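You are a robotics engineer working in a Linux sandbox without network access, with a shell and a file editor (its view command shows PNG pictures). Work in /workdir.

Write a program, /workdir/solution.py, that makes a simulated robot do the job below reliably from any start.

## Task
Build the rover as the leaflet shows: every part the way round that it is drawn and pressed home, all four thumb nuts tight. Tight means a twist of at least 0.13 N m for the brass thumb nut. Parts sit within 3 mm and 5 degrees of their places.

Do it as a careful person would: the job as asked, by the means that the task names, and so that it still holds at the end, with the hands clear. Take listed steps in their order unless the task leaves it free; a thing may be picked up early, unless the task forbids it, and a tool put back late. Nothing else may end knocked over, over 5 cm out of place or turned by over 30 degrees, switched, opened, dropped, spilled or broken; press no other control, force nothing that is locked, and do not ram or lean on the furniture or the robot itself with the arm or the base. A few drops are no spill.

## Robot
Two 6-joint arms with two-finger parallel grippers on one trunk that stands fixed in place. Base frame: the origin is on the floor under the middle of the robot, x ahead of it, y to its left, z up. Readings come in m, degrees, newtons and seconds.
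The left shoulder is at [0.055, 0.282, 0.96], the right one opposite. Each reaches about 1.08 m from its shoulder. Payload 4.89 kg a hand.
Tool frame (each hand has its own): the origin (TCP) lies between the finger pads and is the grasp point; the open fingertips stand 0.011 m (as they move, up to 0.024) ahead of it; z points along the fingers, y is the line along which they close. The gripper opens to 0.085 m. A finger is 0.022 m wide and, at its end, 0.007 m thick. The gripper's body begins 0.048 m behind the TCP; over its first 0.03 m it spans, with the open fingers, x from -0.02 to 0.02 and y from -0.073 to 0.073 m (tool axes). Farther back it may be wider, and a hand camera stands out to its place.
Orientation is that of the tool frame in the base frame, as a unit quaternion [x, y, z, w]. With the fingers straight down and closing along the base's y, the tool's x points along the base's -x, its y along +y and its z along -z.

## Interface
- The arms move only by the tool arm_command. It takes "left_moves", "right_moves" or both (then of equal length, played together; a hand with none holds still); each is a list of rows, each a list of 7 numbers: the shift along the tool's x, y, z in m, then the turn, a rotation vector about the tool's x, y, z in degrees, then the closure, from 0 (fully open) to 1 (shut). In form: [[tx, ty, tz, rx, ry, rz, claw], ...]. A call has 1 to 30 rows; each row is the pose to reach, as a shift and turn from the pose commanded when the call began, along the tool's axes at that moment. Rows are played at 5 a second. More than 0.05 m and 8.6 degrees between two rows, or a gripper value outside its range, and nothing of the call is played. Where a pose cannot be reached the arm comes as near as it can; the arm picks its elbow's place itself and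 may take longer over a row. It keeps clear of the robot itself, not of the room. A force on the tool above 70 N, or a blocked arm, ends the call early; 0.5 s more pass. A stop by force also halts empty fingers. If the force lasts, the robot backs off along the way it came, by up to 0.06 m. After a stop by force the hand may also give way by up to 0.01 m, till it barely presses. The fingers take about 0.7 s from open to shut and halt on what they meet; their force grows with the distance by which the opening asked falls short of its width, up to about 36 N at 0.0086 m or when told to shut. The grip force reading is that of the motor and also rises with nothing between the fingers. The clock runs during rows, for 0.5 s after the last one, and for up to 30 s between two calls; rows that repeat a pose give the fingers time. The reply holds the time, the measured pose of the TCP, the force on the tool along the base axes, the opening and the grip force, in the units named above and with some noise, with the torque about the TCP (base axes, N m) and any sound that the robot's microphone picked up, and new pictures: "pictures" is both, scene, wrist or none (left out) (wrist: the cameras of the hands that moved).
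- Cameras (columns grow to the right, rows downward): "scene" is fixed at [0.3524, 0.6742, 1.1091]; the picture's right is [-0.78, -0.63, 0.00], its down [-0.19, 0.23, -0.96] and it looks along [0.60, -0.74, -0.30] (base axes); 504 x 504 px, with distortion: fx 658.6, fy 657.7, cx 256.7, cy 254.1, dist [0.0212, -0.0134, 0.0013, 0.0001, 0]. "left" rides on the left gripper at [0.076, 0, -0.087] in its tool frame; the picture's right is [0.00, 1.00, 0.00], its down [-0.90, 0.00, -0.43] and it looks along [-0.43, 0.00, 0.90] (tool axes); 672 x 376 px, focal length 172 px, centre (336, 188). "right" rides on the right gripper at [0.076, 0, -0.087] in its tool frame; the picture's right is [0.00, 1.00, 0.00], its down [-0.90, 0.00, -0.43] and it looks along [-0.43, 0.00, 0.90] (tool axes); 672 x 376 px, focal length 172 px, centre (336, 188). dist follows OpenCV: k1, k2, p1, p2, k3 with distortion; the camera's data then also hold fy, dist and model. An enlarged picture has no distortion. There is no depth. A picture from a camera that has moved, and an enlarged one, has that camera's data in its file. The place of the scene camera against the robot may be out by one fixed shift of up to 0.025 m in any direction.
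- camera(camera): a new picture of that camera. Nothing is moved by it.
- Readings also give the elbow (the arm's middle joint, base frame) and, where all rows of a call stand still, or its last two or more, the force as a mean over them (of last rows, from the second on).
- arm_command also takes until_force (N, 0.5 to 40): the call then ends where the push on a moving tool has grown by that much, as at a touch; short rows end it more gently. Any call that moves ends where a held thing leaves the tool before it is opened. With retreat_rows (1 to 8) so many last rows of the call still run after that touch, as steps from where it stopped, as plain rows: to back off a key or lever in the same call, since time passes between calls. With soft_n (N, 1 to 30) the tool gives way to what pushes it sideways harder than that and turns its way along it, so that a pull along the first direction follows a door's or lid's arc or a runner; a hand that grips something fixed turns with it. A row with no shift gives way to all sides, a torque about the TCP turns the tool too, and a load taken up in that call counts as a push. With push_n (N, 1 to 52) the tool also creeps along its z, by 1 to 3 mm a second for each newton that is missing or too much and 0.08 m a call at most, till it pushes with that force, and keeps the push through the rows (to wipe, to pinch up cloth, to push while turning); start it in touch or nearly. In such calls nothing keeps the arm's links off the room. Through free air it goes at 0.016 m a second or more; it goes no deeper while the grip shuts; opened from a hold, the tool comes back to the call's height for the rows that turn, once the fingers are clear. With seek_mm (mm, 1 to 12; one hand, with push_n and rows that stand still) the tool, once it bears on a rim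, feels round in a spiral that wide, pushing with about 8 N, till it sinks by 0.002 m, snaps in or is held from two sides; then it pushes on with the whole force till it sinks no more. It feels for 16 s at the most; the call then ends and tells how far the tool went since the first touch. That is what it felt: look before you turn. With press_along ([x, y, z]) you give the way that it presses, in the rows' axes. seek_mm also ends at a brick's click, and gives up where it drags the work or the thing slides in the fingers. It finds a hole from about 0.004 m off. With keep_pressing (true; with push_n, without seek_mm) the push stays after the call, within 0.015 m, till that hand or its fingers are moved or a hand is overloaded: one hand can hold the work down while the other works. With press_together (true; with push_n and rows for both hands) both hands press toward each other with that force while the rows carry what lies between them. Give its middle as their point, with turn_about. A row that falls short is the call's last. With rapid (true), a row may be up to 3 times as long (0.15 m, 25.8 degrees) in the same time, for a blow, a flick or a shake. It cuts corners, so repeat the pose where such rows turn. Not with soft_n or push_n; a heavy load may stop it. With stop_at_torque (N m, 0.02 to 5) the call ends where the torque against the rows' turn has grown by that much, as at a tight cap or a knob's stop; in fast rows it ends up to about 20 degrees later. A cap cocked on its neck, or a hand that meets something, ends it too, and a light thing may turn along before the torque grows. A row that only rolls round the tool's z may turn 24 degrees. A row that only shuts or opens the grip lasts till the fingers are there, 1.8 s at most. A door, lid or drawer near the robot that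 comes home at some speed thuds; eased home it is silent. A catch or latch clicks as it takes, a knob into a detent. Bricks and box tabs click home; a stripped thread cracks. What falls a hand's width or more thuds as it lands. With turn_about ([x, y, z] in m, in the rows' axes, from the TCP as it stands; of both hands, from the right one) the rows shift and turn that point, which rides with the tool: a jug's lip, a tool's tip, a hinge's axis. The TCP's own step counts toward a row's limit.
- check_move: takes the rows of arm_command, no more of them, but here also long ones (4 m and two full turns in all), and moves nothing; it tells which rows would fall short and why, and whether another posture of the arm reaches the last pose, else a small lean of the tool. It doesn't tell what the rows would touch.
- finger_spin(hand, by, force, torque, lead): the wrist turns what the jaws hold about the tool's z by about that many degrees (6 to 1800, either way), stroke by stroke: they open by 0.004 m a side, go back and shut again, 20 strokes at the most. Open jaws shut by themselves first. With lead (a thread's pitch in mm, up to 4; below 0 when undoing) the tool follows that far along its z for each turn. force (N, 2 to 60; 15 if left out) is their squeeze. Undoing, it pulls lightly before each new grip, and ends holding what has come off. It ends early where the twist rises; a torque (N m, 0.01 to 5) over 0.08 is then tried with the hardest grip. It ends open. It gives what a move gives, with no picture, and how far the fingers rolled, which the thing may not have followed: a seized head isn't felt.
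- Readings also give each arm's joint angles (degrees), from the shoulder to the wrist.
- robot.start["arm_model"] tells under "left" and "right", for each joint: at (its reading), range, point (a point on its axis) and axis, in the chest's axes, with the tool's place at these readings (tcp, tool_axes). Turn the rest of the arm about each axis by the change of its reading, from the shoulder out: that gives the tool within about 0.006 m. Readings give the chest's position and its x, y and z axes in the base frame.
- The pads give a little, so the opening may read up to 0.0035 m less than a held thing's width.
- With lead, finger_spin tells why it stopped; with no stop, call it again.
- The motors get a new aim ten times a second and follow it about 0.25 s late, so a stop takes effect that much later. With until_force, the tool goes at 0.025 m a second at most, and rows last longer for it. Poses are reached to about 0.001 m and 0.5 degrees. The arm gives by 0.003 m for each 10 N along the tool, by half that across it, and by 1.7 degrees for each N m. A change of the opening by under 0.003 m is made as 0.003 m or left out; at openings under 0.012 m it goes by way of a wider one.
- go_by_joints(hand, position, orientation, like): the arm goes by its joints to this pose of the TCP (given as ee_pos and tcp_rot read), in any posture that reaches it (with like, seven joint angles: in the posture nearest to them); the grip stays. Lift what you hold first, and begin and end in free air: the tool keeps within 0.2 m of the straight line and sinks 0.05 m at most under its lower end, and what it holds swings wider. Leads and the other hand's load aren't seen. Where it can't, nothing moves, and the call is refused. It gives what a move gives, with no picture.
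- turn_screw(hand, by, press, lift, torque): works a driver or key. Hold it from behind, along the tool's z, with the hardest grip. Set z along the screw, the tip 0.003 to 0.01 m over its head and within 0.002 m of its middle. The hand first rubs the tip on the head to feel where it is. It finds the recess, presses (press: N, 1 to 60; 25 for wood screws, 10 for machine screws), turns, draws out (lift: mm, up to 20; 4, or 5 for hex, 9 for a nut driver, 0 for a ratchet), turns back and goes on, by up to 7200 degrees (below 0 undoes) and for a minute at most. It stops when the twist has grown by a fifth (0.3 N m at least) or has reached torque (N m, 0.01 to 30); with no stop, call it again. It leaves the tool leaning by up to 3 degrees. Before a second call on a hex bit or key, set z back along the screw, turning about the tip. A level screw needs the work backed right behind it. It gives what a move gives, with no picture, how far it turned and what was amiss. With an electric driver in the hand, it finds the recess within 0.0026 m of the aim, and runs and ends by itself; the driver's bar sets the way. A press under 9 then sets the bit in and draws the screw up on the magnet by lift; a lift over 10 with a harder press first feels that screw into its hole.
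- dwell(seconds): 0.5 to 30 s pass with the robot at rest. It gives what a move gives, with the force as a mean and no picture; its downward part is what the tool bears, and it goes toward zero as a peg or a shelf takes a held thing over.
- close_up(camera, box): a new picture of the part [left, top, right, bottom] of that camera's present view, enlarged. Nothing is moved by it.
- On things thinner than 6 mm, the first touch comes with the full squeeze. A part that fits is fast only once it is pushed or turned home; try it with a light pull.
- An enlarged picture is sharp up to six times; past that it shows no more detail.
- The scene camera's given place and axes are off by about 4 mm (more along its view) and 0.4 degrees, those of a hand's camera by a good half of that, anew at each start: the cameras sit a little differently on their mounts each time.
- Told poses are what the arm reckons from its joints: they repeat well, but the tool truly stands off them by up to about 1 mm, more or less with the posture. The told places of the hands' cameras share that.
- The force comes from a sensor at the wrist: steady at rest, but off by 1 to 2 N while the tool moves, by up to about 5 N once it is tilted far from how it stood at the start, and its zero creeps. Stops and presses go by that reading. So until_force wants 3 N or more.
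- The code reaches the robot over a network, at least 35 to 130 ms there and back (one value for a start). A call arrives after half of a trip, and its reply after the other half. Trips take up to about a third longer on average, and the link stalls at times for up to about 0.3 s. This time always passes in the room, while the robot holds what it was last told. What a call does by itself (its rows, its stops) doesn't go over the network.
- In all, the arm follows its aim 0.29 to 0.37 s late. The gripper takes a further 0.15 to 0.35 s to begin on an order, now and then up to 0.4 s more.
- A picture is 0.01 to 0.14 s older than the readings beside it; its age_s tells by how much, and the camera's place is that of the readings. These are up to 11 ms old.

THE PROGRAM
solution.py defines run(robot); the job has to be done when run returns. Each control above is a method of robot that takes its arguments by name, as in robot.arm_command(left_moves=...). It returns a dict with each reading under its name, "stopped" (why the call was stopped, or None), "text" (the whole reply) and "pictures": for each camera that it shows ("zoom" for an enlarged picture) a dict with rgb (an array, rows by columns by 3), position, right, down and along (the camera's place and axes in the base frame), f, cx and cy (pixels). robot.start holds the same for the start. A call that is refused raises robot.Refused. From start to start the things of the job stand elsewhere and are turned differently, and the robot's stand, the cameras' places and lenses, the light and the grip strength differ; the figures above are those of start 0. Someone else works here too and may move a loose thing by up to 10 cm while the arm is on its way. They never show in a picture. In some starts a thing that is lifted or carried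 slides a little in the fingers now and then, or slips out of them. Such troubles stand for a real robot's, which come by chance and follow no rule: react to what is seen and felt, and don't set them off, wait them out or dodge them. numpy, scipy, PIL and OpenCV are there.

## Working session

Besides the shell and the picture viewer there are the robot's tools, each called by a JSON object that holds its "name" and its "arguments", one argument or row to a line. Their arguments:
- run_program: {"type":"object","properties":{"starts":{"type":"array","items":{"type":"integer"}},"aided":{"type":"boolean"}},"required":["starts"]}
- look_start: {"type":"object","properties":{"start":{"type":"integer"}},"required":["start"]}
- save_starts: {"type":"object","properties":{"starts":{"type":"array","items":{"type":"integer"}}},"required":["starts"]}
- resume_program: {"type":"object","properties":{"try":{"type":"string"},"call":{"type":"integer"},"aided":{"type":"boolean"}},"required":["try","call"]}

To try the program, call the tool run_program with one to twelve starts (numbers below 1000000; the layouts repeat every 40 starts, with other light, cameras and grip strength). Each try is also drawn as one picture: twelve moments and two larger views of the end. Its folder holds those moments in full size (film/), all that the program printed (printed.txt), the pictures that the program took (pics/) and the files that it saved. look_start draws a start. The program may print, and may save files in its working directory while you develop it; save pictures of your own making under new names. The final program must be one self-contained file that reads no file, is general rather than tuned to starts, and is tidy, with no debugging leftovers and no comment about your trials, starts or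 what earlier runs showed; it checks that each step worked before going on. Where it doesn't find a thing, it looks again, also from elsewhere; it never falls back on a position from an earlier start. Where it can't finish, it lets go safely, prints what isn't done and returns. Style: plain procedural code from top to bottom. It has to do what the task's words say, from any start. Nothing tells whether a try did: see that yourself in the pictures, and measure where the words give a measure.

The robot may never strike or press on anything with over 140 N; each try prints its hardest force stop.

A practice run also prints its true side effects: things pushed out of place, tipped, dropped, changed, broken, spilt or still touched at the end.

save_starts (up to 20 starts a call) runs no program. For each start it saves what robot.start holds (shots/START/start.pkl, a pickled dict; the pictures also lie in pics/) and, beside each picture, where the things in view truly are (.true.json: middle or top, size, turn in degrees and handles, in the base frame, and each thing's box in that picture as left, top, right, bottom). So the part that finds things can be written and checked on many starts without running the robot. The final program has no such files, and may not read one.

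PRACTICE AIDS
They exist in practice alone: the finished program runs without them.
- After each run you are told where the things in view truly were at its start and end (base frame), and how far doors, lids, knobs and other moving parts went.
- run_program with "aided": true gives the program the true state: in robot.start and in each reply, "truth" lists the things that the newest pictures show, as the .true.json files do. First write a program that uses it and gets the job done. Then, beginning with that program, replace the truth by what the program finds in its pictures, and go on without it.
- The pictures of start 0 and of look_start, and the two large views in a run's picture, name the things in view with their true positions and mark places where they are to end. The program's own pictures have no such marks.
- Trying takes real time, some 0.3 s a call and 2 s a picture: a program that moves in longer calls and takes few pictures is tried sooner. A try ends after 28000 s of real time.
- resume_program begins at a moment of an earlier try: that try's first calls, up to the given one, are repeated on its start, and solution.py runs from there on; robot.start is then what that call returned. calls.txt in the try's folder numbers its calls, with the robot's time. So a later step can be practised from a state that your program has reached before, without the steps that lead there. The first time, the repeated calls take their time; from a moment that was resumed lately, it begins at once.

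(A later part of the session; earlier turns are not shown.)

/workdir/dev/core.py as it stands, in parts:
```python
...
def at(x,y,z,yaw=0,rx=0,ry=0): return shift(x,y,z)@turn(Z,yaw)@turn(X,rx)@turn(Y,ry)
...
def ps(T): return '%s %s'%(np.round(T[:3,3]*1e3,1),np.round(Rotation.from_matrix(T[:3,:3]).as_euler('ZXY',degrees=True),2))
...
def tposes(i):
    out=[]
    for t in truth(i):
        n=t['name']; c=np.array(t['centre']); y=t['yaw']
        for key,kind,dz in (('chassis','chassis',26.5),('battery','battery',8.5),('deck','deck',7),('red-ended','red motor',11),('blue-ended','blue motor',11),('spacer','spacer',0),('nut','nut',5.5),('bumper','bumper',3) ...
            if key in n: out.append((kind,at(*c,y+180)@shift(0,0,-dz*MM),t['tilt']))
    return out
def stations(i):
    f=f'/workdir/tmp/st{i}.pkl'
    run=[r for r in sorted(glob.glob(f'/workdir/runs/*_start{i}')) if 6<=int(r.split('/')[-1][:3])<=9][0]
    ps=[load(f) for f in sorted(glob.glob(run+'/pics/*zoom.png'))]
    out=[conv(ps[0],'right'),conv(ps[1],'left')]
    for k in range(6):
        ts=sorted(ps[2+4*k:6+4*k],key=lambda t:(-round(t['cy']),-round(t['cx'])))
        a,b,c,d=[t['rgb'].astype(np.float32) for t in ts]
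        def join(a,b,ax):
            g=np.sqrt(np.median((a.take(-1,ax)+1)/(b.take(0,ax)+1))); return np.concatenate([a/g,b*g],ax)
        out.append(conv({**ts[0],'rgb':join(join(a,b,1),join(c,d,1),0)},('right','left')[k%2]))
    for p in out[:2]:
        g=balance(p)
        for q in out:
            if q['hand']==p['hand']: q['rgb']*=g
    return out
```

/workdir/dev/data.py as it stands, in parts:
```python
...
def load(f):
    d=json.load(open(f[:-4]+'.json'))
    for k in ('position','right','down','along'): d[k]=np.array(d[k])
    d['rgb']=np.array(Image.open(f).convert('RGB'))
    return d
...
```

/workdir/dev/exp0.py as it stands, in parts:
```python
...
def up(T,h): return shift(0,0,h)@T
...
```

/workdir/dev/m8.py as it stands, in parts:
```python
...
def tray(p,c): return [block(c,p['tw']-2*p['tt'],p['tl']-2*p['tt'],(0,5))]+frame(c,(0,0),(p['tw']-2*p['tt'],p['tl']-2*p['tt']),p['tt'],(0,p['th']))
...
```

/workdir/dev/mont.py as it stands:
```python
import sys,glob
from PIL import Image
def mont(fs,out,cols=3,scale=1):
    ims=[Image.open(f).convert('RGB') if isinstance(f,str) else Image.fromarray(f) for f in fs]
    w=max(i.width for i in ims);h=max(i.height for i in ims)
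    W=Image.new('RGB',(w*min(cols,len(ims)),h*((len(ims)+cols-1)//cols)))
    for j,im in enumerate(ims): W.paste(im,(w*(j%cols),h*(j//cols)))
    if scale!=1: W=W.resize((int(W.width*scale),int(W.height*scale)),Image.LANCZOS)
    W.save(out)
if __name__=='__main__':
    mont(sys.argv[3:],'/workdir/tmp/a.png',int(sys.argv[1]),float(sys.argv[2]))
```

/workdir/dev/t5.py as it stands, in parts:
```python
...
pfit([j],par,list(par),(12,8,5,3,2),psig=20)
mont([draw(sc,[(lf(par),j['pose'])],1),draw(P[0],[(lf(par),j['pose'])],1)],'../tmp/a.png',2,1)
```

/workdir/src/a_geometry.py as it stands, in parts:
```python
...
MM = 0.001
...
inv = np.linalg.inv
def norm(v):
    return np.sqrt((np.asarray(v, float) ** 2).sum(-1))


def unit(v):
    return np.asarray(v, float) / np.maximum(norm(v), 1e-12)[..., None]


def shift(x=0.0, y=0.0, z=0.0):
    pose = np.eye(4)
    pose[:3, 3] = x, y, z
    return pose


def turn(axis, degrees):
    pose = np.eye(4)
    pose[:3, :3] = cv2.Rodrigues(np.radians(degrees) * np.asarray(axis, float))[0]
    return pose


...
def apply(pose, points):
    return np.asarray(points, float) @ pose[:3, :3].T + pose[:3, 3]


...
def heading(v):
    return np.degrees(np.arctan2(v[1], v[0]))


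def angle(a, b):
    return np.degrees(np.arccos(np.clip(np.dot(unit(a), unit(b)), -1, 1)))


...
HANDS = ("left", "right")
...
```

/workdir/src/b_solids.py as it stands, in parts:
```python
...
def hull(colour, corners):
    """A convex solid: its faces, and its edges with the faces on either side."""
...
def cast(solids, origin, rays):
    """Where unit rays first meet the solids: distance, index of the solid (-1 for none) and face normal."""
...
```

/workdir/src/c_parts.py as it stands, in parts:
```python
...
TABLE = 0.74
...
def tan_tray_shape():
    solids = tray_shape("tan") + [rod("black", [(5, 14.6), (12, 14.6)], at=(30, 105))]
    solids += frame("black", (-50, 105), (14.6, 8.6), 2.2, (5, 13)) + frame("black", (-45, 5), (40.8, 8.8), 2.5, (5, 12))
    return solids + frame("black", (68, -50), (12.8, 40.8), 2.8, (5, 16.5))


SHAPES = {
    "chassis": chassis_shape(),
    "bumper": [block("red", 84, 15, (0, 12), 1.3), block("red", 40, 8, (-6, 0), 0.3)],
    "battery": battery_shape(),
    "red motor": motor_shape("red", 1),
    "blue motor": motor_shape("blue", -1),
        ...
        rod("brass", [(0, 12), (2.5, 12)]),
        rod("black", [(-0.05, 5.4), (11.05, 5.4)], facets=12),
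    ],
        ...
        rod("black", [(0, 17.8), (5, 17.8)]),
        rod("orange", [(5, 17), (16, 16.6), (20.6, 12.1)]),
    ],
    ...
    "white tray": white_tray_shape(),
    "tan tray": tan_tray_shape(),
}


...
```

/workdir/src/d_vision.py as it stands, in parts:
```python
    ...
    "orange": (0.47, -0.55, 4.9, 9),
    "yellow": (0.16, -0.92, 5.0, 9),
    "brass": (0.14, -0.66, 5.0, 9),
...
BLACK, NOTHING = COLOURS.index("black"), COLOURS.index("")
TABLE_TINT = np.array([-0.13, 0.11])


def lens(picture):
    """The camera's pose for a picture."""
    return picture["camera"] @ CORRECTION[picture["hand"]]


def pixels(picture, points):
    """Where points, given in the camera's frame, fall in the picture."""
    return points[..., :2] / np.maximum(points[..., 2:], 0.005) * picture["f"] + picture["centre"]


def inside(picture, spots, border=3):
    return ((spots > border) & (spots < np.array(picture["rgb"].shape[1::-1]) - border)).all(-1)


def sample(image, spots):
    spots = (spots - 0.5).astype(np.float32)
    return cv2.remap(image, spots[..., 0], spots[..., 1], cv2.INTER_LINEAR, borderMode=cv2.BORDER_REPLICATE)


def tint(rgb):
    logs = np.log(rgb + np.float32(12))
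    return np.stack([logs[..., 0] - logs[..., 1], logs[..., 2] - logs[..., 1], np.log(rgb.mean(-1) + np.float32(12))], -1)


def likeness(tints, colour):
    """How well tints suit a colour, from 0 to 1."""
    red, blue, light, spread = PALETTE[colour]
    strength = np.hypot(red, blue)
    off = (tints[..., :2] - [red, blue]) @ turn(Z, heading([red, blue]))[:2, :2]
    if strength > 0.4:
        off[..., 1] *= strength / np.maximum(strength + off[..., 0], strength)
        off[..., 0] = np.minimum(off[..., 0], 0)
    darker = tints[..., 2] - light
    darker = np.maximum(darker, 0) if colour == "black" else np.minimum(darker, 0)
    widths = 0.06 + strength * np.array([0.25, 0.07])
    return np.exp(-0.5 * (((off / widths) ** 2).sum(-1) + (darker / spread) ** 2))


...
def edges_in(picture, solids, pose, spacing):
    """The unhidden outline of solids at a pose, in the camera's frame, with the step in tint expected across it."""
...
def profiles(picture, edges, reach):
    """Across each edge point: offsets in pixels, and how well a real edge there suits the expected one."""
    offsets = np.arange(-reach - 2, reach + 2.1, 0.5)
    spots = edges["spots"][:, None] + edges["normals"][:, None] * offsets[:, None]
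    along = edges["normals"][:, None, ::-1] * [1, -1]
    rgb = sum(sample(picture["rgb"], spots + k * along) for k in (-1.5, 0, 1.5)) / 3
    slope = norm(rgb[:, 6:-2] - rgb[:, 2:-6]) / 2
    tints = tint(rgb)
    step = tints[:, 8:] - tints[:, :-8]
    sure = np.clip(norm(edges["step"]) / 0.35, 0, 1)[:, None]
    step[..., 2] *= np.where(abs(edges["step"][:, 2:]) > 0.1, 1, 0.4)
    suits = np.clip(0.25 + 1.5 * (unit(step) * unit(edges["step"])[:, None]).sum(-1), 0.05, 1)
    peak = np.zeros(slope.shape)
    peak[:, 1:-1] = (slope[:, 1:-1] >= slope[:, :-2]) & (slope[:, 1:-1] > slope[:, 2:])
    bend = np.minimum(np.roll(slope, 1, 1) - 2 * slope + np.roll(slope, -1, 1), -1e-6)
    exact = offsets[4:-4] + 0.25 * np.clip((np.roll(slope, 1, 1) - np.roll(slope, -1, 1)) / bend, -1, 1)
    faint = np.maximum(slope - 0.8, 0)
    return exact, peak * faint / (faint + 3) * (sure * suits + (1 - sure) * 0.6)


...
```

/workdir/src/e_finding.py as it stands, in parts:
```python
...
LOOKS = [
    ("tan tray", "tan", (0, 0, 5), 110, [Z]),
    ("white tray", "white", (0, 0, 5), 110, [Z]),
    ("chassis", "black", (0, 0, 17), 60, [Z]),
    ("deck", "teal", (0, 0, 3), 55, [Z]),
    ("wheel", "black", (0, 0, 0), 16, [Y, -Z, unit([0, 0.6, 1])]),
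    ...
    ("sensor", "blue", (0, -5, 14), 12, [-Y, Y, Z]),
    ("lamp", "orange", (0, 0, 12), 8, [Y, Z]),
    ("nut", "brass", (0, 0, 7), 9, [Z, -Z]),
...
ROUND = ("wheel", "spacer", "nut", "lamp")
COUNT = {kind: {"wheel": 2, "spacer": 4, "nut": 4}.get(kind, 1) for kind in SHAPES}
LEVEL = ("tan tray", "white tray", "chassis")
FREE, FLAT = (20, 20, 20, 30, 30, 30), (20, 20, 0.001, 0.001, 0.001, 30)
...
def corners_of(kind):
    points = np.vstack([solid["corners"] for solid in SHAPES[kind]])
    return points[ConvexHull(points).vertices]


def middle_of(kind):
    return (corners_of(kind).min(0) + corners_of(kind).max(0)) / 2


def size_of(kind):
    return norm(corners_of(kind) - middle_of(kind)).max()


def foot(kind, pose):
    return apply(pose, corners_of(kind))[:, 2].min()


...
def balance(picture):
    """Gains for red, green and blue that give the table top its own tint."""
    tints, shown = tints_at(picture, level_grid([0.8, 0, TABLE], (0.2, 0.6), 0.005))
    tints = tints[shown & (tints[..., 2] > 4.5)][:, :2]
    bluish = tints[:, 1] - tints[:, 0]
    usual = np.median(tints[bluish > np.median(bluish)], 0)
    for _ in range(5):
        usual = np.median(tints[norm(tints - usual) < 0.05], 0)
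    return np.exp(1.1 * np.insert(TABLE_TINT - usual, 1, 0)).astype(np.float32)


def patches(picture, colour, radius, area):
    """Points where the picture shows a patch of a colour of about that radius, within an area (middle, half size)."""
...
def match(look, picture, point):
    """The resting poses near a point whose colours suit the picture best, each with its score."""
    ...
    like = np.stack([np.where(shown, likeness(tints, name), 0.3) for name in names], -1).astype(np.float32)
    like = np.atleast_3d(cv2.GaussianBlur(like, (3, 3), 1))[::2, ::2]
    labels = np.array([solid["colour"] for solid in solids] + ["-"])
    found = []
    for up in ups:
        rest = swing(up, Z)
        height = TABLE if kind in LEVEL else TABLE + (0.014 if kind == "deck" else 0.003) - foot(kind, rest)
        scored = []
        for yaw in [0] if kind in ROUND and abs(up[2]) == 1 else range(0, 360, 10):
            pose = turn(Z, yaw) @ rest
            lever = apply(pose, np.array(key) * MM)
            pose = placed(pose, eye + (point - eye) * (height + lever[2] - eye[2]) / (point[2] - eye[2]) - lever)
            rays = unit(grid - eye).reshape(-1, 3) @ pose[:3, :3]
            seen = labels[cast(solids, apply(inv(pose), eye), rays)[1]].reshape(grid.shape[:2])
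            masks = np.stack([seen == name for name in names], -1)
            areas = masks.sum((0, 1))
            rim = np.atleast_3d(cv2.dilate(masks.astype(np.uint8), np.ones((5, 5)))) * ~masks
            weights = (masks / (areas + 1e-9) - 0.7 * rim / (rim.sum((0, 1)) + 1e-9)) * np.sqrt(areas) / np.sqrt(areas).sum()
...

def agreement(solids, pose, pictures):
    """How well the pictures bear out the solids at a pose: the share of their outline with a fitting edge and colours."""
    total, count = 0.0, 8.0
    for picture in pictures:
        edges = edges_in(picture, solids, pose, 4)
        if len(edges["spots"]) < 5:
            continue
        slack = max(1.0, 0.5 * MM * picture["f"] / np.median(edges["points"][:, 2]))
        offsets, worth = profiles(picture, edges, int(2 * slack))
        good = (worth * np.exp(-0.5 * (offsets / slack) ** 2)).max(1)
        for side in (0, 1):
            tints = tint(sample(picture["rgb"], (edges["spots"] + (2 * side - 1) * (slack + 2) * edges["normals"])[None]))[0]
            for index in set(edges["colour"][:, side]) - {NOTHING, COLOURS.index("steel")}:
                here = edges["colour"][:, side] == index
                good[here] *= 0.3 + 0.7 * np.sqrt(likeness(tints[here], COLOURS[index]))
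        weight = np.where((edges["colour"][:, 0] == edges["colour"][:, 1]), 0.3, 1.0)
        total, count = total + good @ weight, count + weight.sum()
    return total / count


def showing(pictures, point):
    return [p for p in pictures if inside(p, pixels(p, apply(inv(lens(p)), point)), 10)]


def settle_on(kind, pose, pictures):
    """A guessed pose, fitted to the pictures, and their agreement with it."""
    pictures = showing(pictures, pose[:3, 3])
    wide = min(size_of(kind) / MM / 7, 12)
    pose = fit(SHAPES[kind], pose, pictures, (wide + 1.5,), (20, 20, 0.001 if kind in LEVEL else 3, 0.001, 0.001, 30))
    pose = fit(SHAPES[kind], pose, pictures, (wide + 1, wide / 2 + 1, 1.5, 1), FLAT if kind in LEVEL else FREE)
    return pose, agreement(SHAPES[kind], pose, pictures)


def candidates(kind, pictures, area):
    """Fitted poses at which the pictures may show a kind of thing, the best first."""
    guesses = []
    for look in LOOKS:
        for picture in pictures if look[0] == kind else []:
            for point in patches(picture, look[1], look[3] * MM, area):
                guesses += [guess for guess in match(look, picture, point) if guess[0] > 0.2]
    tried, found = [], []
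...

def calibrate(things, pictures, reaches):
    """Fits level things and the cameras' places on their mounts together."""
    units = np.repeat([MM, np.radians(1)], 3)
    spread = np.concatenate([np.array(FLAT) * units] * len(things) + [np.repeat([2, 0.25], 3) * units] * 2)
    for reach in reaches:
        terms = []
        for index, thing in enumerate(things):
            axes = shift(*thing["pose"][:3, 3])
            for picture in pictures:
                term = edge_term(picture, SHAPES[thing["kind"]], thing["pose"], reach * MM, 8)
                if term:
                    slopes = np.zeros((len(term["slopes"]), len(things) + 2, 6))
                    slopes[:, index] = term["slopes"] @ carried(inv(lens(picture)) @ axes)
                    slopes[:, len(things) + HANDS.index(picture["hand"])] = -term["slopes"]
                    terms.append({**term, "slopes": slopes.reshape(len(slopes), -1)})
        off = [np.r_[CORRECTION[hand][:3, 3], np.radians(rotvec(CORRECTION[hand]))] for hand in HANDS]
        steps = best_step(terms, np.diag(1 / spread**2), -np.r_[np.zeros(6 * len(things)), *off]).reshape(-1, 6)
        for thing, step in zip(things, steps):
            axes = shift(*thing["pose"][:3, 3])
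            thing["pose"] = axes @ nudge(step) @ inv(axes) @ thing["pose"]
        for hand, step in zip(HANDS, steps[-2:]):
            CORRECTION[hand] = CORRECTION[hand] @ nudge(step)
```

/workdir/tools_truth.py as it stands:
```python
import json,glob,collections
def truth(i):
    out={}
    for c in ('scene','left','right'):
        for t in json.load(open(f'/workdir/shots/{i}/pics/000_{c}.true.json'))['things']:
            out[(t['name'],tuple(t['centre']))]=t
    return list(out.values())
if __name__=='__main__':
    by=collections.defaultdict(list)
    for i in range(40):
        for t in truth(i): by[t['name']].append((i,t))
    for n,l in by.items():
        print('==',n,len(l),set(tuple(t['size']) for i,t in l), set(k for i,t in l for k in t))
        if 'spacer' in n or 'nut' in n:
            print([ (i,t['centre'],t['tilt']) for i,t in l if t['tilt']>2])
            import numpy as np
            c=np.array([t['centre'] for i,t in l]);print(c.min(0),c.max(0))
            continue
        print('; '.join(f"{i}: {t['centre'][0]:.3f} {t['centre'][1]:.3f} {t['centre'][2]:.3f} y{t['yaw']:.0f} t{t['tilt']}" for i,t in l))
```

View /workdir/tmp/a.png

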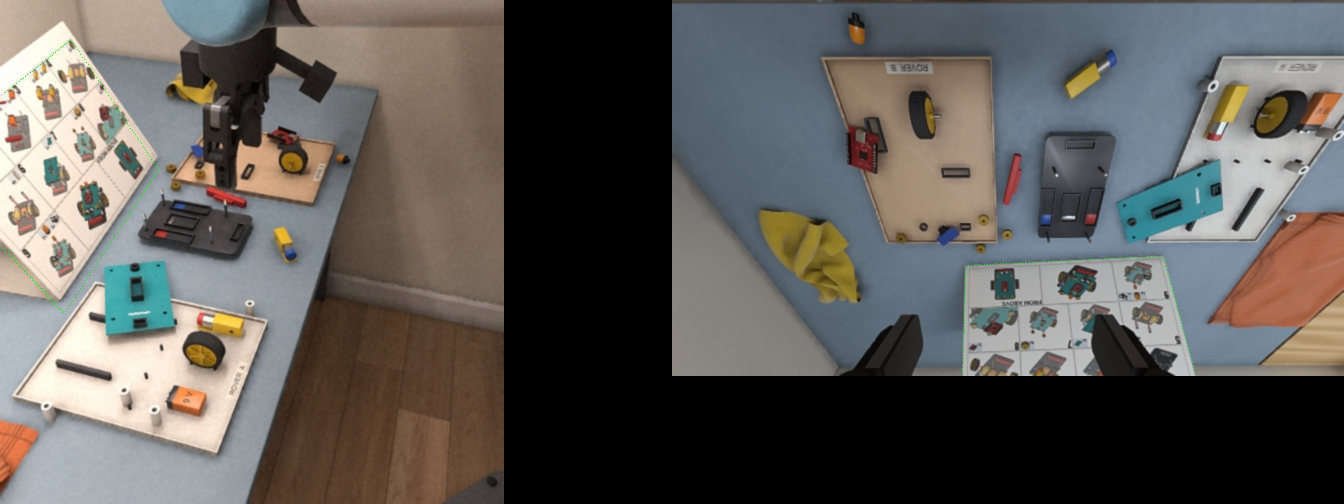

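```bash
cd /workdir; python - <<'E'
s=open('src/c_parts.py').read()
s=s.replace('''    "tan tray": tan_tray_shape(),
''','''    "tan tray": tan_tray_shape(),
    "leaflet": [hull("white", [[x, y, z] for x, z in ((0, 0), (160, 300), (170, 0)) for y in (-209, 209)])],
''')
open('src/c_parts.py','w').write(s)
s=open('src/e_finding.py').read()
a=s.index('def agreement'); b=s.index('def calibrate')
new='''def agreement(solids, pose, pictures):
    """How well the pictures bear out solids at a pose: the share of their outline with a fitting edge and colours."""
    total, count, seen = 0.0, 8.0, {}
    for picture in pictures:
        edges = edges_in(picture, solids, pose, 4)
        if len(edges["spots"]) < 5:
            continue
        slack = max(1.0, 0.5 * MM * picture["f"] / np.median(edges["points"][:, 2]))
        offsets, worth = profiles(picture, edges, int(2 * slack))
        good = (worth * np.exp(-0.5 * (offsets / slack) ** 2)).max(1)
        sides = tint(sample(picture["rgb"], edges["spots"][:, None] + (slack + 2) * edges["normals"][:, None] * [[-1], [1]]))
        for index in set(edges["colour"].ravel()) - {NOTHING, COLOURS.index("steel")}:
            here = edges["colour"] == index
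            like = np.sqrt(likeness(sides, COLOURS[index]))
            good *= np.where(here, 0.4 + 0.6 * like, 1).prod(1)
            if here.sum() > 8:
                seen[index] = max(seen.get(index, 0), like[here].mean())
        weight = np.where(edges["colour"][:, 0] == edges["colour"][:, 1], 0.3, 1.0)
        total, count = total + good @ weight, count + weight.sum()
    return total / count * min(1.0, 0.4 + 1.5 * min(seen.values(), default=0))


def showing(pictures, point):
    return [p for p in pictures if inside(p, pixels(p, apply(inv(lens(p)), point)), 10)]


def settle_on(kind, pose, pictures):
    """A thing, fitted to the pictures from a guessed pose, with a score for how well they bear it out."""
    pictures = showing(pictures, pose[:3, 3])
    wide = min(size_of(kind) / MM / 7, 12)
    pose = fit(SHAPES[kind], pose, pictures, (wide + 1.5,), (20, 20, 0.001 if kind in LEVEL else 3, 0.001, 0.001, 30))
    pose = fit(SHAPES[kind], pose, pictures, (wide + 1, wide / 2 + 1, 1.5, 1), FLAT if kind in LEVEL else FREE)
    sunk = max(0.0, TABLE - 2 * MM - foot(kind, pose))
    return {"kind": kind, "pose": pose, "score": agreement(SHAPES[kind], pose, pictures) - 30 * sunk}


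def explained(things, picture, point, colour):
    """Whether a known thing accounts for a patch of colour at a point."""
    eye = lens(picture)[:3, 3]
    for thing in things:
        solids, back = SHAPES[thing["kind"]], inv(thing["pose"])
        which = cast(solids, apply(back, eye), unit(point - eye)[None] @ back[:3, :3].T)[1][0]
        if which >= 0 and "tray" not in thing["kind"] and (thing["kind"] == "leaflet" or solids[which]["colour"] == colour):
            return True
    return False


def overlap(a, b):
    """Whether the middle of one of two things lies within the box of the other."""
    for one, other in ((a, b), (b, a)):
        point, box = apply(inv(other["pose"]) @ one["pose"], middle_of(one["kind"])), corners_of(other["kind"])
        if other["kind"] not in LEVEL and (point > box.min(0)).all() and (point < box.max(0)).all():
            return True
    return False


def discover(kind, pictures, area, known, wanted):
    """Up to so many things of a kind that the pictures show within an area, apart from the known things."""
    found = []
    for look in (look for look in LOOKS if look[0] == kind):
        guesses = []
        for picture in pictures:
            for point in patches(picture, look[1], look[3] * MM, area):
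                for score, pose in [] if explained(known, picture, point, look[1]) else match(look, picture, point):
                    if score > 0.2 and COUNT[kind] > 1:
                        pose = fit(SHAPES[kind], pose, [picture], (size_of(kind) / MM / 7 + 1,), FLAT)
                        guesses.append((agreement(SHAPES[kind], pose, [picture]), pose))
                    elif score > 0.2:
                        guesses.append((score, pose))
        tried = []
        for _, pose in sorted(guesses, key=lambda guess: -guess[0]):
            alike = (norm((pose - old)[:3, 3]) < 0.3 * size_of(kind) and angle(pose[2, :3], old[2, :3]) < 10 for old in tried)
            if len(tried) < 6 + 4 * wanted and not any(alike):
                tried.append(pose)
        found += [settle_on(kind, pose, pictures) for pose in tried]
    chosen = []
    for thing in sorted(found, key=lambda thing: -thing["score"]):
        if len(chosen) < wanted and thing["score"] > SURE and not any(overlap(thing, other) for other in known + chosen):
            chosen.append(thing)
    return chosen


def find_leaflet(middle, pictures):
    """The leaflet stands behind the two trays."""
    guesses = [shift(*middle[:2], TABLE) @ shift(x, y) @ turn(Z, yaw) for x in (0.17, 0.2, 0.23) for y in (-0.03, 0, 0.03) for yaw in (-6, 6)]
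    return max((settle_on("leaflet", pose, pictures) for pose in guesses), key=lambda thing: thing["score"])


'''
s=s[:a]+new+s[b:]
s=s.replace('LEVEL = ("tan tray", "white tray", "chassis")','LEVEL = ("tan tray", "white tray", "chassis", "leaflet")\nSURE = 0.15')
s=s.replace('np.repeat([2, 0.25], 3) * units] * 2)','np.repeat([2, 0.25], 3) * units * 0.2] * 2)')
open('src/e_finding.py','w').write(s)
E
cat > dev/f1.py <<'E'
from core import *
import core
def process(i):
    for h in HANDS: CORRECTION[h]=np.eye(4)
    P=stations(i); tp=tposes(i); t0=time.time()
    area=(np.array([.78,0,.75]),np.array([.3,.5])); W=[]
    for kind in LEVEL[:3]: W+=discover(kind,P[:2],area,W,1)
    s='%d: '%i+' '.join('%.2f'%t['score'] for t in W)
    if len(W)<3: print(s,'FAILED'); return
    mid=(W[0]['pose']+W[1]['pose'])[:3,3]/2
    lf=find_leaflet(mid,P[:2]); calibrate(W,P[2:],(8,5,3,2,1.5,1)); W.append(lf)
    s+=' leaf %.2f %s %.0f'%(lf['score'],np.round((lf['pose'][:2,3]-mid[:2])*1e3),heading(lf['pose'][:,0]))
    area=(mid+[0,0,.015],np.array([.22,.48]))
    for kind in dict.fromkeys(l[0] for l in LOOKS[3:]):
        c=discover(kind,P[2:],area,W,COUNT[kind]+1); W+=c[:COUNT[kind]]
        s+=' |'+kind[:3]+' '+' '.join('%.0f'%(100*t['score']) for t in c[:COUNT[kind]])+(' (%.0f)'%(100*c[-1]['score']) if len(c)>COUNT[kind] else '')
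    for k,T,tilt in tp:
        c=[t for t in W if t['kind']==k]; d=[norm(apply(t['pose'],middle_of(k))[:2]-T[:2,3]) for t in c]
        if not c or min(d)>.005: s+='\n    MISS %s %s %s'%(k,np.round(T[:2,3]*1e3),np.round(min(d)*1e3) if c else ''); continue
        t=c[int(np.argmin(d))]; tl=angle(t['pose'][:3,2],Z)
        if k=='spacer': tl=min(tl,180-tl)
        if abs(tl-tilt)>6 or (k not in ROUND and tilt<20 and angle(t['pose'][:3,1],T[:3,1])>12): s+='\n    TILT %s %.0f true %.0f %s'%(k,tl,tilt,ps(t['pose']))
    print(s,'%.0fs'%(time.time()-t0),flush=True)
    pickle.dump(dict(things=W,corr=dict(CORRECTION)),open(f'/workdir/tmp/w{i}.pkl','wb'))
if __name__=='__main__':
    for i in sys.argv[1:]: process(int(i))
E
cd dev; (python f1.py 0 2 4 6 8 10 12 14 16 18 > ../tmp/o0.txt 2>&1 & python f1.py 1 3 5 7 9 11 13 15 17 19 > ../tmp/o1.txt 2>&1; wait); cat ../tmp/o0.txt ../tmp/o1.txt
```

```text
0: 0.22 0.36 FAILED
2: 0.27 0.33 FAILED
4: 0.26 0.42 FAILED
6: 0.21 0.41 FAILED
8: 0.35 0.26 0.37 leaf 0.30 [199. -13.] 1 |dec 47 |whe 64 49 |red 54 (16) |blu 47 (16) |bat 52 |boa 37 |bum 56 |sen 47 (18) |lam 36 (15) |nut 55 51 49 48 (18) |spa 43 43 42 39 (23) 38s
10: 0.21 0.27 0.30 leaf 0.31 [201.  27.] 3 |dec 47 |whe 55 48 |red 66 (18) |blu 61 (15) |bat 52 |boa 35 |bum 64 |sen 52 (24) |lam  |nut 50 44 21 20 (16) |spa 44 43 42 41 (27)
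    MISS nut [ 860. -191.] 50.0 37s
12: 0.33 0.42 FAILED
14: 0.15 0.31 FAILED
16: 0.18 0.24 0.36 leaf 0.27 [198.  32.] 4 |dec 40 |whe 66 47 |red 63 |blu 60 |bat 57 |boa 25 |bum 78 (49) |sen 56 (21) |lam  |nut 55 51 47 29 (22) |spa 46 45 44 29 (24)
    MISS spacer [784. 184.] 122.0 32s
18: 0.33 0.40 FAILED
1: 0.22 0.42 FAILED
3: 0.21 0.27 FAILED
5: 0.19 0.35 FAILED
7: 0.33 0.35 FAILED
9: 0.24 0.29 FAILED
11: 0.34 0.27 0.45 leaf 0.34 [188.  17.] -3 |dec 49 |whe 67 47 |red 60 (16) |blu 55 (16) |bat 64 (22) |boa 40 |bum 77 |sen 63 (24) |lam  |nut 54 39 26 17 |spa 44 43 42 40 (30)
    MISS nut [ 882. -237.] 66.0 37s
13: 0.20 0.20 0.30 leaf 0.30 [198. -31.] -6 |dec 48 |whe 59 55 |red 55 (19) |blu 64 |bat 55 |boa 44 |bum 70 (51) |sen 55 (24) |lam  |nut 48 43 33 19 |spa 48 46 44 40 (32)
    TILT bumper 5 true 0 [ 841.4 -136.   749.3] [-90.25   1.07   5.3 ]
    MISS nut [ 897. -178.] 69.0
    TILT nut 20 true 30 [ 965.  -298.7  745.3] [  6.34  16.48 -12.27] 33s
15: 0.37 0.39 FAILED
17: 0.32 0.15 0.27 leaf 0.37 [196.  -8.] -3 |dec 54 |whe 60 52 |red 54 (18) |blu 58 |bat 55 |boa 29 |bum 62 |sen 44 |lam  |nut 48 40 21 19 (18) |spa 47 45 44 41 (26)
    MISS spacer [595. 255.] 6.0
    MISS nut [ 770. -313.] 94.0 35s
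19: 0.17 0.32 FAILED
```

```bash
cd /workdir/dev; cat > f2.py <<'E'
from core import *
ims=[]
for i in (0,12,3):
    P=stations(i); area=(np.array([.78,0,.75]),np.array([.3,.5]))
    for p,look in zip(P[:2],LOOKS):
        print(i,balance(p))
        for s in patches(p,look[1],look[3]*MM,area):
            for sc,T in match(look,p,s): t=settle_on(look[0],T,P[:2]); print('  ',look[0],s,'%.2f'%sc,ps(T),'%.2f'%t['score'],ps(t['pose']))
        ims+=[np.clip(p['rgb'],0,255).astype(np.uint8),np.repeat((likeness(tint(p['rgb']),look[1])*255).astype(np.uint8)[...,None],3,2)]
mont(ims,'../tmp/a.png',4,.55)
E
python f2.py
```

```text
0 [1. 1. 1.]
   tan tray [0.61 0.07 0.75] 0.26 [573.9  16.9 740. ] [-0.  0.  0.] 0.06 [576.8  14.4 740. ] [ 0.24 -0.    0.  ]
   tan tray [ 0.92 -0.29  0.75] 0.60 [ 879.9 -276.   740. ] [-90.   0.   0.] 0.22 [ 883.8 -279.8  740. ] [-89.95  -0.     0.  ]
0 [1. 1. 1.]
   white tray [0.84 0.25 0.75] 0.49 [878.9 234.3 740. ] [-90.   0.   0.] 0.11 [882.7 234.6 740. ] [-89.91   0.    -0.  ]
   white tray [ 1.08 -0.15  0.75] 0.32 [1129.2 -196.5  740. ] [60.  0.  0.] 0.07 [1133.4 -191.8  740. ] [59.06 -0.   -0.  ]
12 [1. 1. 1.]
   tan tray [ 0.85 -0.25  0.75] 0.61 [ 837.8 -234.3  740. ] [-90.   0.   0.] 0.33 [ 837.1 -234.7  740. ] [-90.2  -0.   -0. ]
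12 [1. 1. 1.]
   white tray [0.79 0.3  0.75] 0.40 [837.1 290.  740. ] [-90.   0.   0.] 0.12 [844.3 298.7 740. ] [-91.51  -0.     0.  ]
   white tray [1.08 0.03 0.75] 0.35 [1129.2  -15.7  740. ] [180.   0.   0.] 0.09 [1126.2  -12.   740. ] [176.55  -0.     0.  ]
3 [1. 1. 1.]
   tan tray [0.6  0.1  0.75] 0.23 [532.6  58.5 740. ] [-0.  0.  0.] 0.00 [532.6  58.5 740. ] [-0.  0.  0.]
   tan tray [ 0.86 -0.19  0.75] 0.59 [ 838.  -178.7  740. ] [-90.   0.   0.] 0.21 [ 833.2 -180.4  740. ] [-89.88  -0.     0.  ]
3 [1.   1.   0.99]
   white tray [0.77 0.33 0.75] 0.29 [836.8 345.2 740. ] [-90.   0.   0.] 0.10 [833.5 347.9 740. ] [-88.81  -0.    -0.  ]
   white tray [ 1.08 -0.06  0.75] 0.29 [1129.2 -112.9  740. ] [-110.    0.    0.] 0.06 [1134.7 -116.   740. ] [-108.2   -0.     0. ]
```

View /workdir/tmp/a.png

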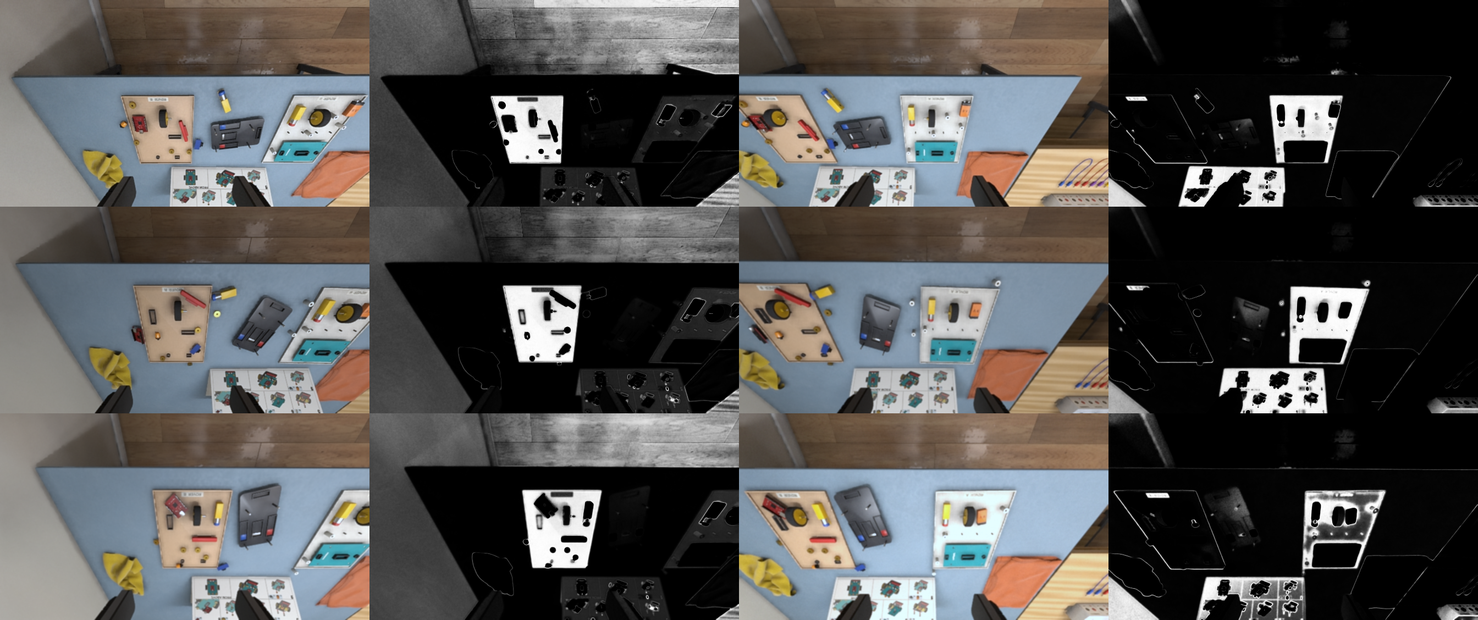

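```bash
cd /workdir/dev; cat > f2.py <<'E'
from core import *
ims=[]
def crop(p,pt,r=30):
    u,v=pixels(p,apply(inv(lens(p)),pt)).astype(int); im=cv2.getRectSubPix(p['rgb'],(2*r,2*r),(float(u),float(v))); ims.append(cv2.resize(np.clip(im,0,255).astype(np.uint8),(150,150),interpolation=cv2.INTER_CUBIC)); return tint(im)
for i,pts in ((10,[(860,-191)]),(11,[(882,-237)]),(13,[(897,-178)]),(17,[(770,-313)])):
    P=stations(i); mid=pickle.load(open(f'../tmp/w{i}.pkl','rb'))['things'][0]['pose'][:3,3]
    for pt in pts:
        pt=np.r_[pt,750]*MM
        for p in showing(P[2:],pt)[:3]:
            t=crop(p,pt); T=settle_on('nut',at(*pt[:2],.743),[p]); print(i,'nut',t[30,40],'%.2f'%T['score'])
    look=[l for l in LOOKS if l[0]=='lamp'][0]; n=0
    for p in P[2:]:
        for s in patches(p,'orange',8*MM,(mid+[0,0,.01],np.array([.22,.25]))):
            if n<3: t=crop(p,s); n+=1; print(i,'lamp',t[30,30],t[27,27],['%.2f'%sc for sc,T in match(look,p,s)],'%.2f'%settle_on('lamp',match(look,p,s)[0][1],P[2:])['score'])
mont(ims,'../tmp/a.png',10,1)
E
python f2.py
```

```text
10 nut [-0.05 -0.09  5.5 ] 0.11
10 nut [ 0.17 -0.7   4.78] 0.24
10 lamp [ 0.21 -0.25  4.46] [ 0.21 -0.24  4.49] ['0.29', '0.07'] 0.10
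10 lamp [ 0.42 -1.13  4.81] [ 0.44 -0.98  4.72] ['0.20', '0.18'] 0.18
11 nut [-0.05  0.03  5.55] 0.13
11 nut [ 0.15 -0.69  5.09] 0.57
11 lamp [ 0.22 -0.23  4.37] [ 0.2  -0.23  4.4 ] ['0.24', '0.10'] 0.15
11 lamp [ 0.21 -0.22  4.54] [ 0.2  -0.25  4.51] ['0.29', '0.11'] 0.20
11 lamp [ 0.22 -0.24  4.54] [ 0.23 -0.24  4.52] ['0.12', '0.08'] 0.14
13 nut [-0.04  0.06  5.52] 0.11
13 nut [-0.04  0.04  5.53] 0.07
17 nut [-0.03  0.05  5.54] 0.05
17 nut [ 0.1  -0.58  5.29] 0.65
17 lamp [ 0.21 -0.27  4.37] [ 0.22 -0.27  4.33] ['0.29', '0.15'] 0.08
```

View /workdir/tmp/a.png

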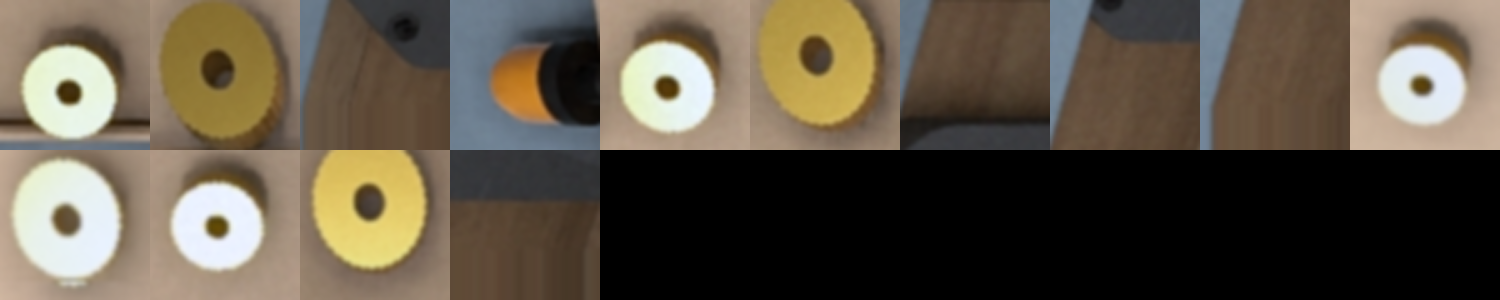

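```bash
cd /workdir; python - <<'E'
s=open('src/d_vision.py').read()
s=s.replace('''    "yellow": (0.16''','''    "amber": (0.42, -0.9, 4.9, 9),
    "yellow": (0.16''')
s=s.replace('''    return np.exp(-0.5 * (((off / widths) ** 2).sum(-1) + (darker / spread) ** 2))
''','''    like = np.exp(-0.5 * (((off / widths) ** 2).sum(-1) + (darker / spread) ** 2))
    return np.maximum(like, 0.8 * (tints[..., 2] > GLARE)) if colour == "brass" else like
''')
s=s.replace('TABLE_TINT = np.array([-0.13, 0.11])','TABLE_TINT = np.array([-0.13, 0.11])\nGLARE = 5.42')
s=s.replace('''    peak = np.zeros(slope.shape)
''','''    suits = np.maximum(suits, 0.7 * (np.maximum(tints[:, 8:, 2], tints[:, :-8, 2]) > GLARE))
    peak = np.zeros(slope.shape)
''')
open('src/d_vision.py','w').write(s)
s=open('src/c_parts.py').read()
s=s.replace('rod("black", [(-0.05, 5.4), (11.05, 5.4)]','rod("", [(-0.05, 5.4), (11.05, 5.4)]').replace('rod("orange", [(5, 17)','rod("amber", [(5, 17)')
open('src/c_parts.py','w').write(s)
s=open('src/e_finding.py').read()
s=s.replace('("lamp", "orange"','("lamp", "amber"')
s=s.replace('if here.sum() > 8:','if here.sum() > 8 and (index != BLACK or len(solids) < 5):')
s=s.replace('''    return np.exp(1.1 * np.insert(TABLE_TINT - usual, 1, 0)).astype(np.float32)
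''','''    return 1.1 * np.insert(TABLE_TINT - usual, 1, 0).astype(np.float32)


def balanced(rgb, gains):
    """The picture with the gains applied, but less so where it is nearly white."""
    return rgb * np.exp(gains * np.clip((255 - rgb.mean(-1, keepdims=True)) / 50, 0, 1))
''').replace('"""Gains for red','"""Log gains for red')
s=s.replace('''    ("white tray", "white", (0, 0, 5), 110, [Z]),
    ("chassis", "black", (0, 0, 17), 60, [Z]),
''','''    ("white tray", "white", (0, 0, 5), 110, [Z]),
    ("chassis", "black", (0, 0, 17), 60, [Z]),
''')
s=s.replace('''        for yaw in [0] if kind in ROUND and abs(up[2]) == 1 else range(0, 360, 10):
''','''        yaws = range(-120, -50, 10) if "tray" in kind else range(0, 360, 10)
        for yaw in [0] if kind in ROUND and abs(up[2]) == 1 else yaws:
''')
s=s.replace('''def find_leaflet(middle, pictures):
    """The leaflet stands behind the two trays."""
    guesses = [shift(*middle[:2], TABLE) @ shift(x, y) @ turn(Z, yaw) for x in (0.17, 0.2, 0.23) for y in (-0.03, 0, 0.03) for yaw in (-6, 6)]''','''def find_leaflet(tray, pictures):
    """The leaflet stands behind the tan tray and to its left."""
    guesses = [shift(*tray[:3, 3]) @ shift(x, y) @ turn(Z, yaw) for x in (0.18, 0.21) for y in (0.22, 0.26, 0.3) for yaw in (-5, 5)]''')
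s=s.replace('thing["score"] > SURE and','thing["score"] > (SURE / 2 if "tray" in kind else SURE) and').replace('SURE = 0.15','SURE = 0.2')
open('src/e_finding.py','w').write(s)
s=open('dev/core.py').read()
s=s.replace("q['rgb']*=g","q['rgb']=balanced(q['rgb'],g)")
open('dev/core.py','w').write(s)
s=open('dev/f1.py').read()
s=s.replace("    for kind in LEVEL[:3]: W+=discover(kind,P[:2],area,W,1)\n","    W+=discover('tan tray',P[:2],area,W,1); lf=find_leaflet(W[0]['pose'],P[:2])\n    for kind in LEVEL[1:3]: W+=discover(kind,P[:2],area,W+[lf],1)\n").replace("lf=find_leaflet(mid,P[:2]); ","")
s=s.replace("s+=' leaf","s+=' dtray %s %.0f %.0f'%(np.round((W[1]['pose']-W[0]['pose'])[:2,3]*1e3),heading(W[0]['pose'][:,0]),heading(W[1]['pose'][:,0]))+' leaf")
open('dev/f1.py','w').write(s)
E
cd dev; (python f1.py 0 2 4 6 8 10 12 14 16 18 20 22> ../tmp/o0.txt 2>&1 & python f1.py 1 3 5 7 9 11 13 15 17 19 21 23 > ../tmp/o1.txt 2>&1; wait); cat ../tmp/o0.txt ../tmp/o1.txt
```

```text
0: 0.41 0.23 0.36 dtray [ -0. 520.] -90 -90 leaf 0.37 [180. -26.] -3 |dec 46 |whe 64 52 |red 57 |blu 66 (21) |bat 60 |boa 37 |bum 54 |sen 48 (21) |lam 53 |nut 53 50 44 43 |spa 47 46 45 26 (26)
    MISS spacer [950. 143.] 122.0 36s
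2: 0.38 0.24 0.33 dtray [-21. 533.] -90 -90 leaf 0.32 [183.   9.] -0 |dec 52 |whe 53 51 |red 59 |blu 51 |bat 60 |boa 34 |bum 70 (55) |sen 43 |lam 50 |nut 49 47 45 39 |spa 45 43 43 42 (28) 42s
4: 0.44 0.26 0.42 dtray [ 23. 528.] -90 -91 leaf 0.30 [193.  -0.] -4 |dec 45 |whe 58 51 |red 56 |blu 57 |bat 43 |boa 34 |bum 78 (45) |sen 58 |lam 43 |nut 56 52 45 45 |spa 47 45 44 38 (25)
    TILT battery 8 true 0 [761.2 227.5 748. ] [111.34   0.05   7.58] 35s
6: 0.35 0.29 0.41 dtray [  5. 527.] -89 -90 leaf 0.40 [192.  -0.] -2 |dec 48 |whe 64 46 |red 61 |blu 55 |bat 61 |boa 38 |bum 72 (37) |sen 48 (25) |lam 28 |nut 50 47 47 42 (22) |spa 41 41 25 23 (22)
    MISS spacer [894.  98.] 67.0
    MISS spacer [986. 176.] 37.0 40s
8: 0.35 0.29 0.37 dtray [  1. 520.] -90 -90 leaf 0.39 [190. -13.] 3 |dec 47 |whe 64 49 |red 54 |blu 46 |bat 52 |boa 37 |bum 56 |sen 47 |lam 35 |nut 52 49 47 47 |spa 45 44 42 40 (22) 45s
10: 0.37 0.31 0.30 dtray [  1. 531.] -90 -94 leaf 0.37 [195.  27.] 2 |dec 47 |whe 55 49 |red 66 |blu 61 |bat 52 |boa 37 |bum 64 |sen 49 (24) |lam 42 |nut 53 50 49 46 |spa 45 45 44 42 (24) 42s
12: 0.44 0.24 0.42 dtray [  7. 531.] -90 -91 leaf 0.29 [182. -23.] 0 |dec 49 |whe 59 44 |red 55 |blu 65 |bat 49 |boa 32 |bum 58 |sen 51 |lam 49 (21) |nut 58 52 49 25 |spa 45 44 42 39 (23)
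    TILT nut 4 true 30 [ 985.8 -175.   744.8] [ 3.09  4.11 -1.7 ] 42s
14: 0.33 0.24 0.30 dtray [  8. 528.] -93 -91 leaf 0.40 [196.  31.] 1 |dec 48 |whe 64 46 |red 59 |blu 48 |bat 63 |boa 32 |bum 50 |sen 44 |lam 42 |nut 54 46 45 45 (21) |spa 49 48 47 46 (27) 37s
16: 0.34 0.28 0.35 dtray [  2. 524.] -90 -90 leaf 0.36 [194.  46.] 0 |dec 43 |whe 66 47 |red 63 |blu 60 |bat 57 |boa 32 |bum 78 (51) |sen 56 (22) |lam 39 |nut 56 47 44 39 (21) |spa 48 45 45 31 (25)
    MISS spacer [784. 184.] 122.0
    TILT nut 10 true 20 [ 898.2 -294.2  747.6] [1.91 5.83 8.02] 40s
18: 0.45 0.28 0.40 dtray [ -0. 522.] -90 -90 leaf 0.40 [188.  33.] 0 |dec 47 |whe 62 49 |red 60 |blu 55 |bat 61 |boa 36 |bum 69 |sen 52 (23) |lam 46 (22) |nut 58 52 49 32 (23) |spa 47 43 41 39 (27)
    TILT nut 7 true 33 [ 735.1 -298.9  738.3] [2.94 3.71 6.34] 39s
20: 0.44 0.24 0.38 dtray [ -2. 518.] -90 -90 leaf 0.45 [189.  -3.] 6 |dec 46 |whe 71 51 |red 68 |blu 42 |bat 60 |boa 32 |bum 69 |sen  |lam 48 |nut 59 53 47 43 (22) |spa 50 50 48 48 (29)
    TILT blue motor 9 true 0 [701.9 -50.  745.9] [-142.11    8.     -4.82]
    TILT nut 2 true 180 [ 881.6 -252.9  743.7] [-0.31 -1.24 -1.26] 35s
1: 0.38 0.28 0.42 dtray [ -0. 522.] -90 -89 leaf 0.31 [178.  21.] -0 |dec 48 |whe 60 52 |red 56 |blu 67 |bat 62 (23) |boa 35 |bum 57 |sen 48 |lam 37 |nut 59 54 48 46 |spa 43 41 24 24 (24)
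    MISS spacer [867. 433.] 43.0
    MISS spacer [782. 345.] 76.0 32s
3: 0.38 0.22 0.28 dtray [ -2. 529.] -90 -89 leaf 0.34 [199. -45.] 3 |dec 47 |whe 54 48 |red 56 |blu 54 |bat 49 |boa 35 |bum 71 (54) |sen 53 (21) |lam 40 (22) |nut 52 50 46 46 |spa 38 36 29 26 (26)
    MISS spacer [821. 270.] 104.0
    MISS spacer [738. 434.] 242.0
    TILT bumper 7 true 0 [ 839.  -137.5  748.4] [-90.65   1.83   7.11]
    TILT nut 2 true 27 [ 854.8 -303.3  757. ] [-7.27  0.98 -1.68] 36s
5: 0.37 0.29 0.35 dtray [ -6. 529.] -91 -90 leaf 0.38 [187. -37.] 5 |dec 48 |whe 65 53 |red 58 |blu 49 |bat 63 |boa 34 |bum 74 |sen 54 (22) |lam 47 |nut 52 49 47 42 (23) |spa 48 45 44 41 (31) 32s
7: 0.36 0.26 0.35 dtray [ -3. 520.] -90 -90 leaf 0.47 [196.  -6.] -1 |dec 47 |whe 66 53 |red 61 (24) |blu 55 (26) |bat 61 |boa 43 |bum 75 |sen 44 |lam 54 |nut 56 51 41 36 (34) |spa 46 43 41 39 (30)
    TILT nut 7 true 0 [ 884.6 -348.5  741.2] [-7.02 -6.97 -0.8 ] 36s
9: 0.38 0.27 0.29 dtray [  1. 521.] -90 -90 leaf 0.27 [183.  49.] -4 |dec 47 |whe 62 50 |red 56 |blu 66 |bat 53 |boa 31 |bum 52 |sen 42 |lam 50 (20) |nut 52 52 47 37 (21) |spa 44 42 42 28 (28)
    MISS spacer [674. 382.] 52.0
    TILT nut 2 true 28 [ 769.5 -350.1  745.1] [12.74  0.91 -1.48] 42s
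11: 0.42 0.31 0.45 dtray [-22. 538.] -93 -90 leaf 0.36 [186.  16.] -2 |dec 49 |whe 67 47 |red 60 |blu 55 |bat 64 (21) |boa 40 |bum 77 |sen 63 (25) |lam 42 |nut 51 51 48 48 |spa 46 45 43 41 (30)
    TILT nut 7 true 0 [ 822.5 -273.1  748.1] [ 1.51  6.79 -0.49] 39s
13: 0.34 0.29 0.29 dtray [ -2. 542.] -90 -92 leaf 0.36 [193. -18.] -4 |dec 49 |whe 59 55 |red 64 |blu 66 |bat 55 |boa 44 |bum 70 |sen 55 (24) |lam 47 |nut 51 50 49 41 |spa 48 46 45 41 (33)
    TILT bumper 3 true 0 [ 841.4 -135.5  751. ] [-90.16   1.15  -2.36]
    TILT nut 7 true 0 [ 899.3 -179.6  746.6] [-0.57 -0.12 -7.07]
    TILT nut 20 true 30 [ 965.1 -299.   746.5] [  1.68  12.55 -16.19] 39s
15: 0.43 0.29 FAILED
17: 0.40 0.23 0.32 dtray [  0. 520.] -90 -90 leaf 0.36 [191. -10.] -2 |dec 54 |whe 61 52 |red 54 |blu 58 |bat 55 |boa 35 |bum 62 |sen 44 |lam 52 |nut 58 50 49 46 |spa 48 47 42 41 (26)
    MISS spacer [595. 255.] 6.0 36s
19: 0.33 0.26 0.32 dtray [ -0. 520.] -90 -90 leaf 0.32 [189.  26.] 3 |dec 46 |whe 65 51 |red 59 |blu 61 |bat 57 |boa 34 |bum 70 |sen 57 |lam 40 |nut 54 53 51 43 |spa 52 48 44 42 (29) 36s
21: 0.30 0.23 0.31 dtray [ -0. 520.] -90 -90 leaf 0.38 [180. -60.] 0 |dec 51 |whe 54 41 |red 52 (26) |blu 55 (22) |bat 47 |boa 33 |bum 35 |sen 49 (22) |lam 43 |nut 48 40 31 29 |spa 41 40 39 38 (24)
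    TILT battery 8 true 0 [851.2 414.9 747.3] [-87.6    0.01  -7.62]
    MISS blue motor [ 707. -102.] 5.0
    MISS bumper [653.  -1.] 6.0
    MISS nut [ 949. -152.] 5.0 43s
23: 0.41 0.35 0.36 dtray [ 16. 530.] -90 -91 leaf 0.32 [195. -10.] 0 |dec 47 |whe 61 52 |red 59 |blu 54 |bat 53 |boa 37 |bum 78 (41) |sen 49 |lam 53 (20) |nut 51 45 45 39 |spa 43 40 40 30 (26) 40s
```

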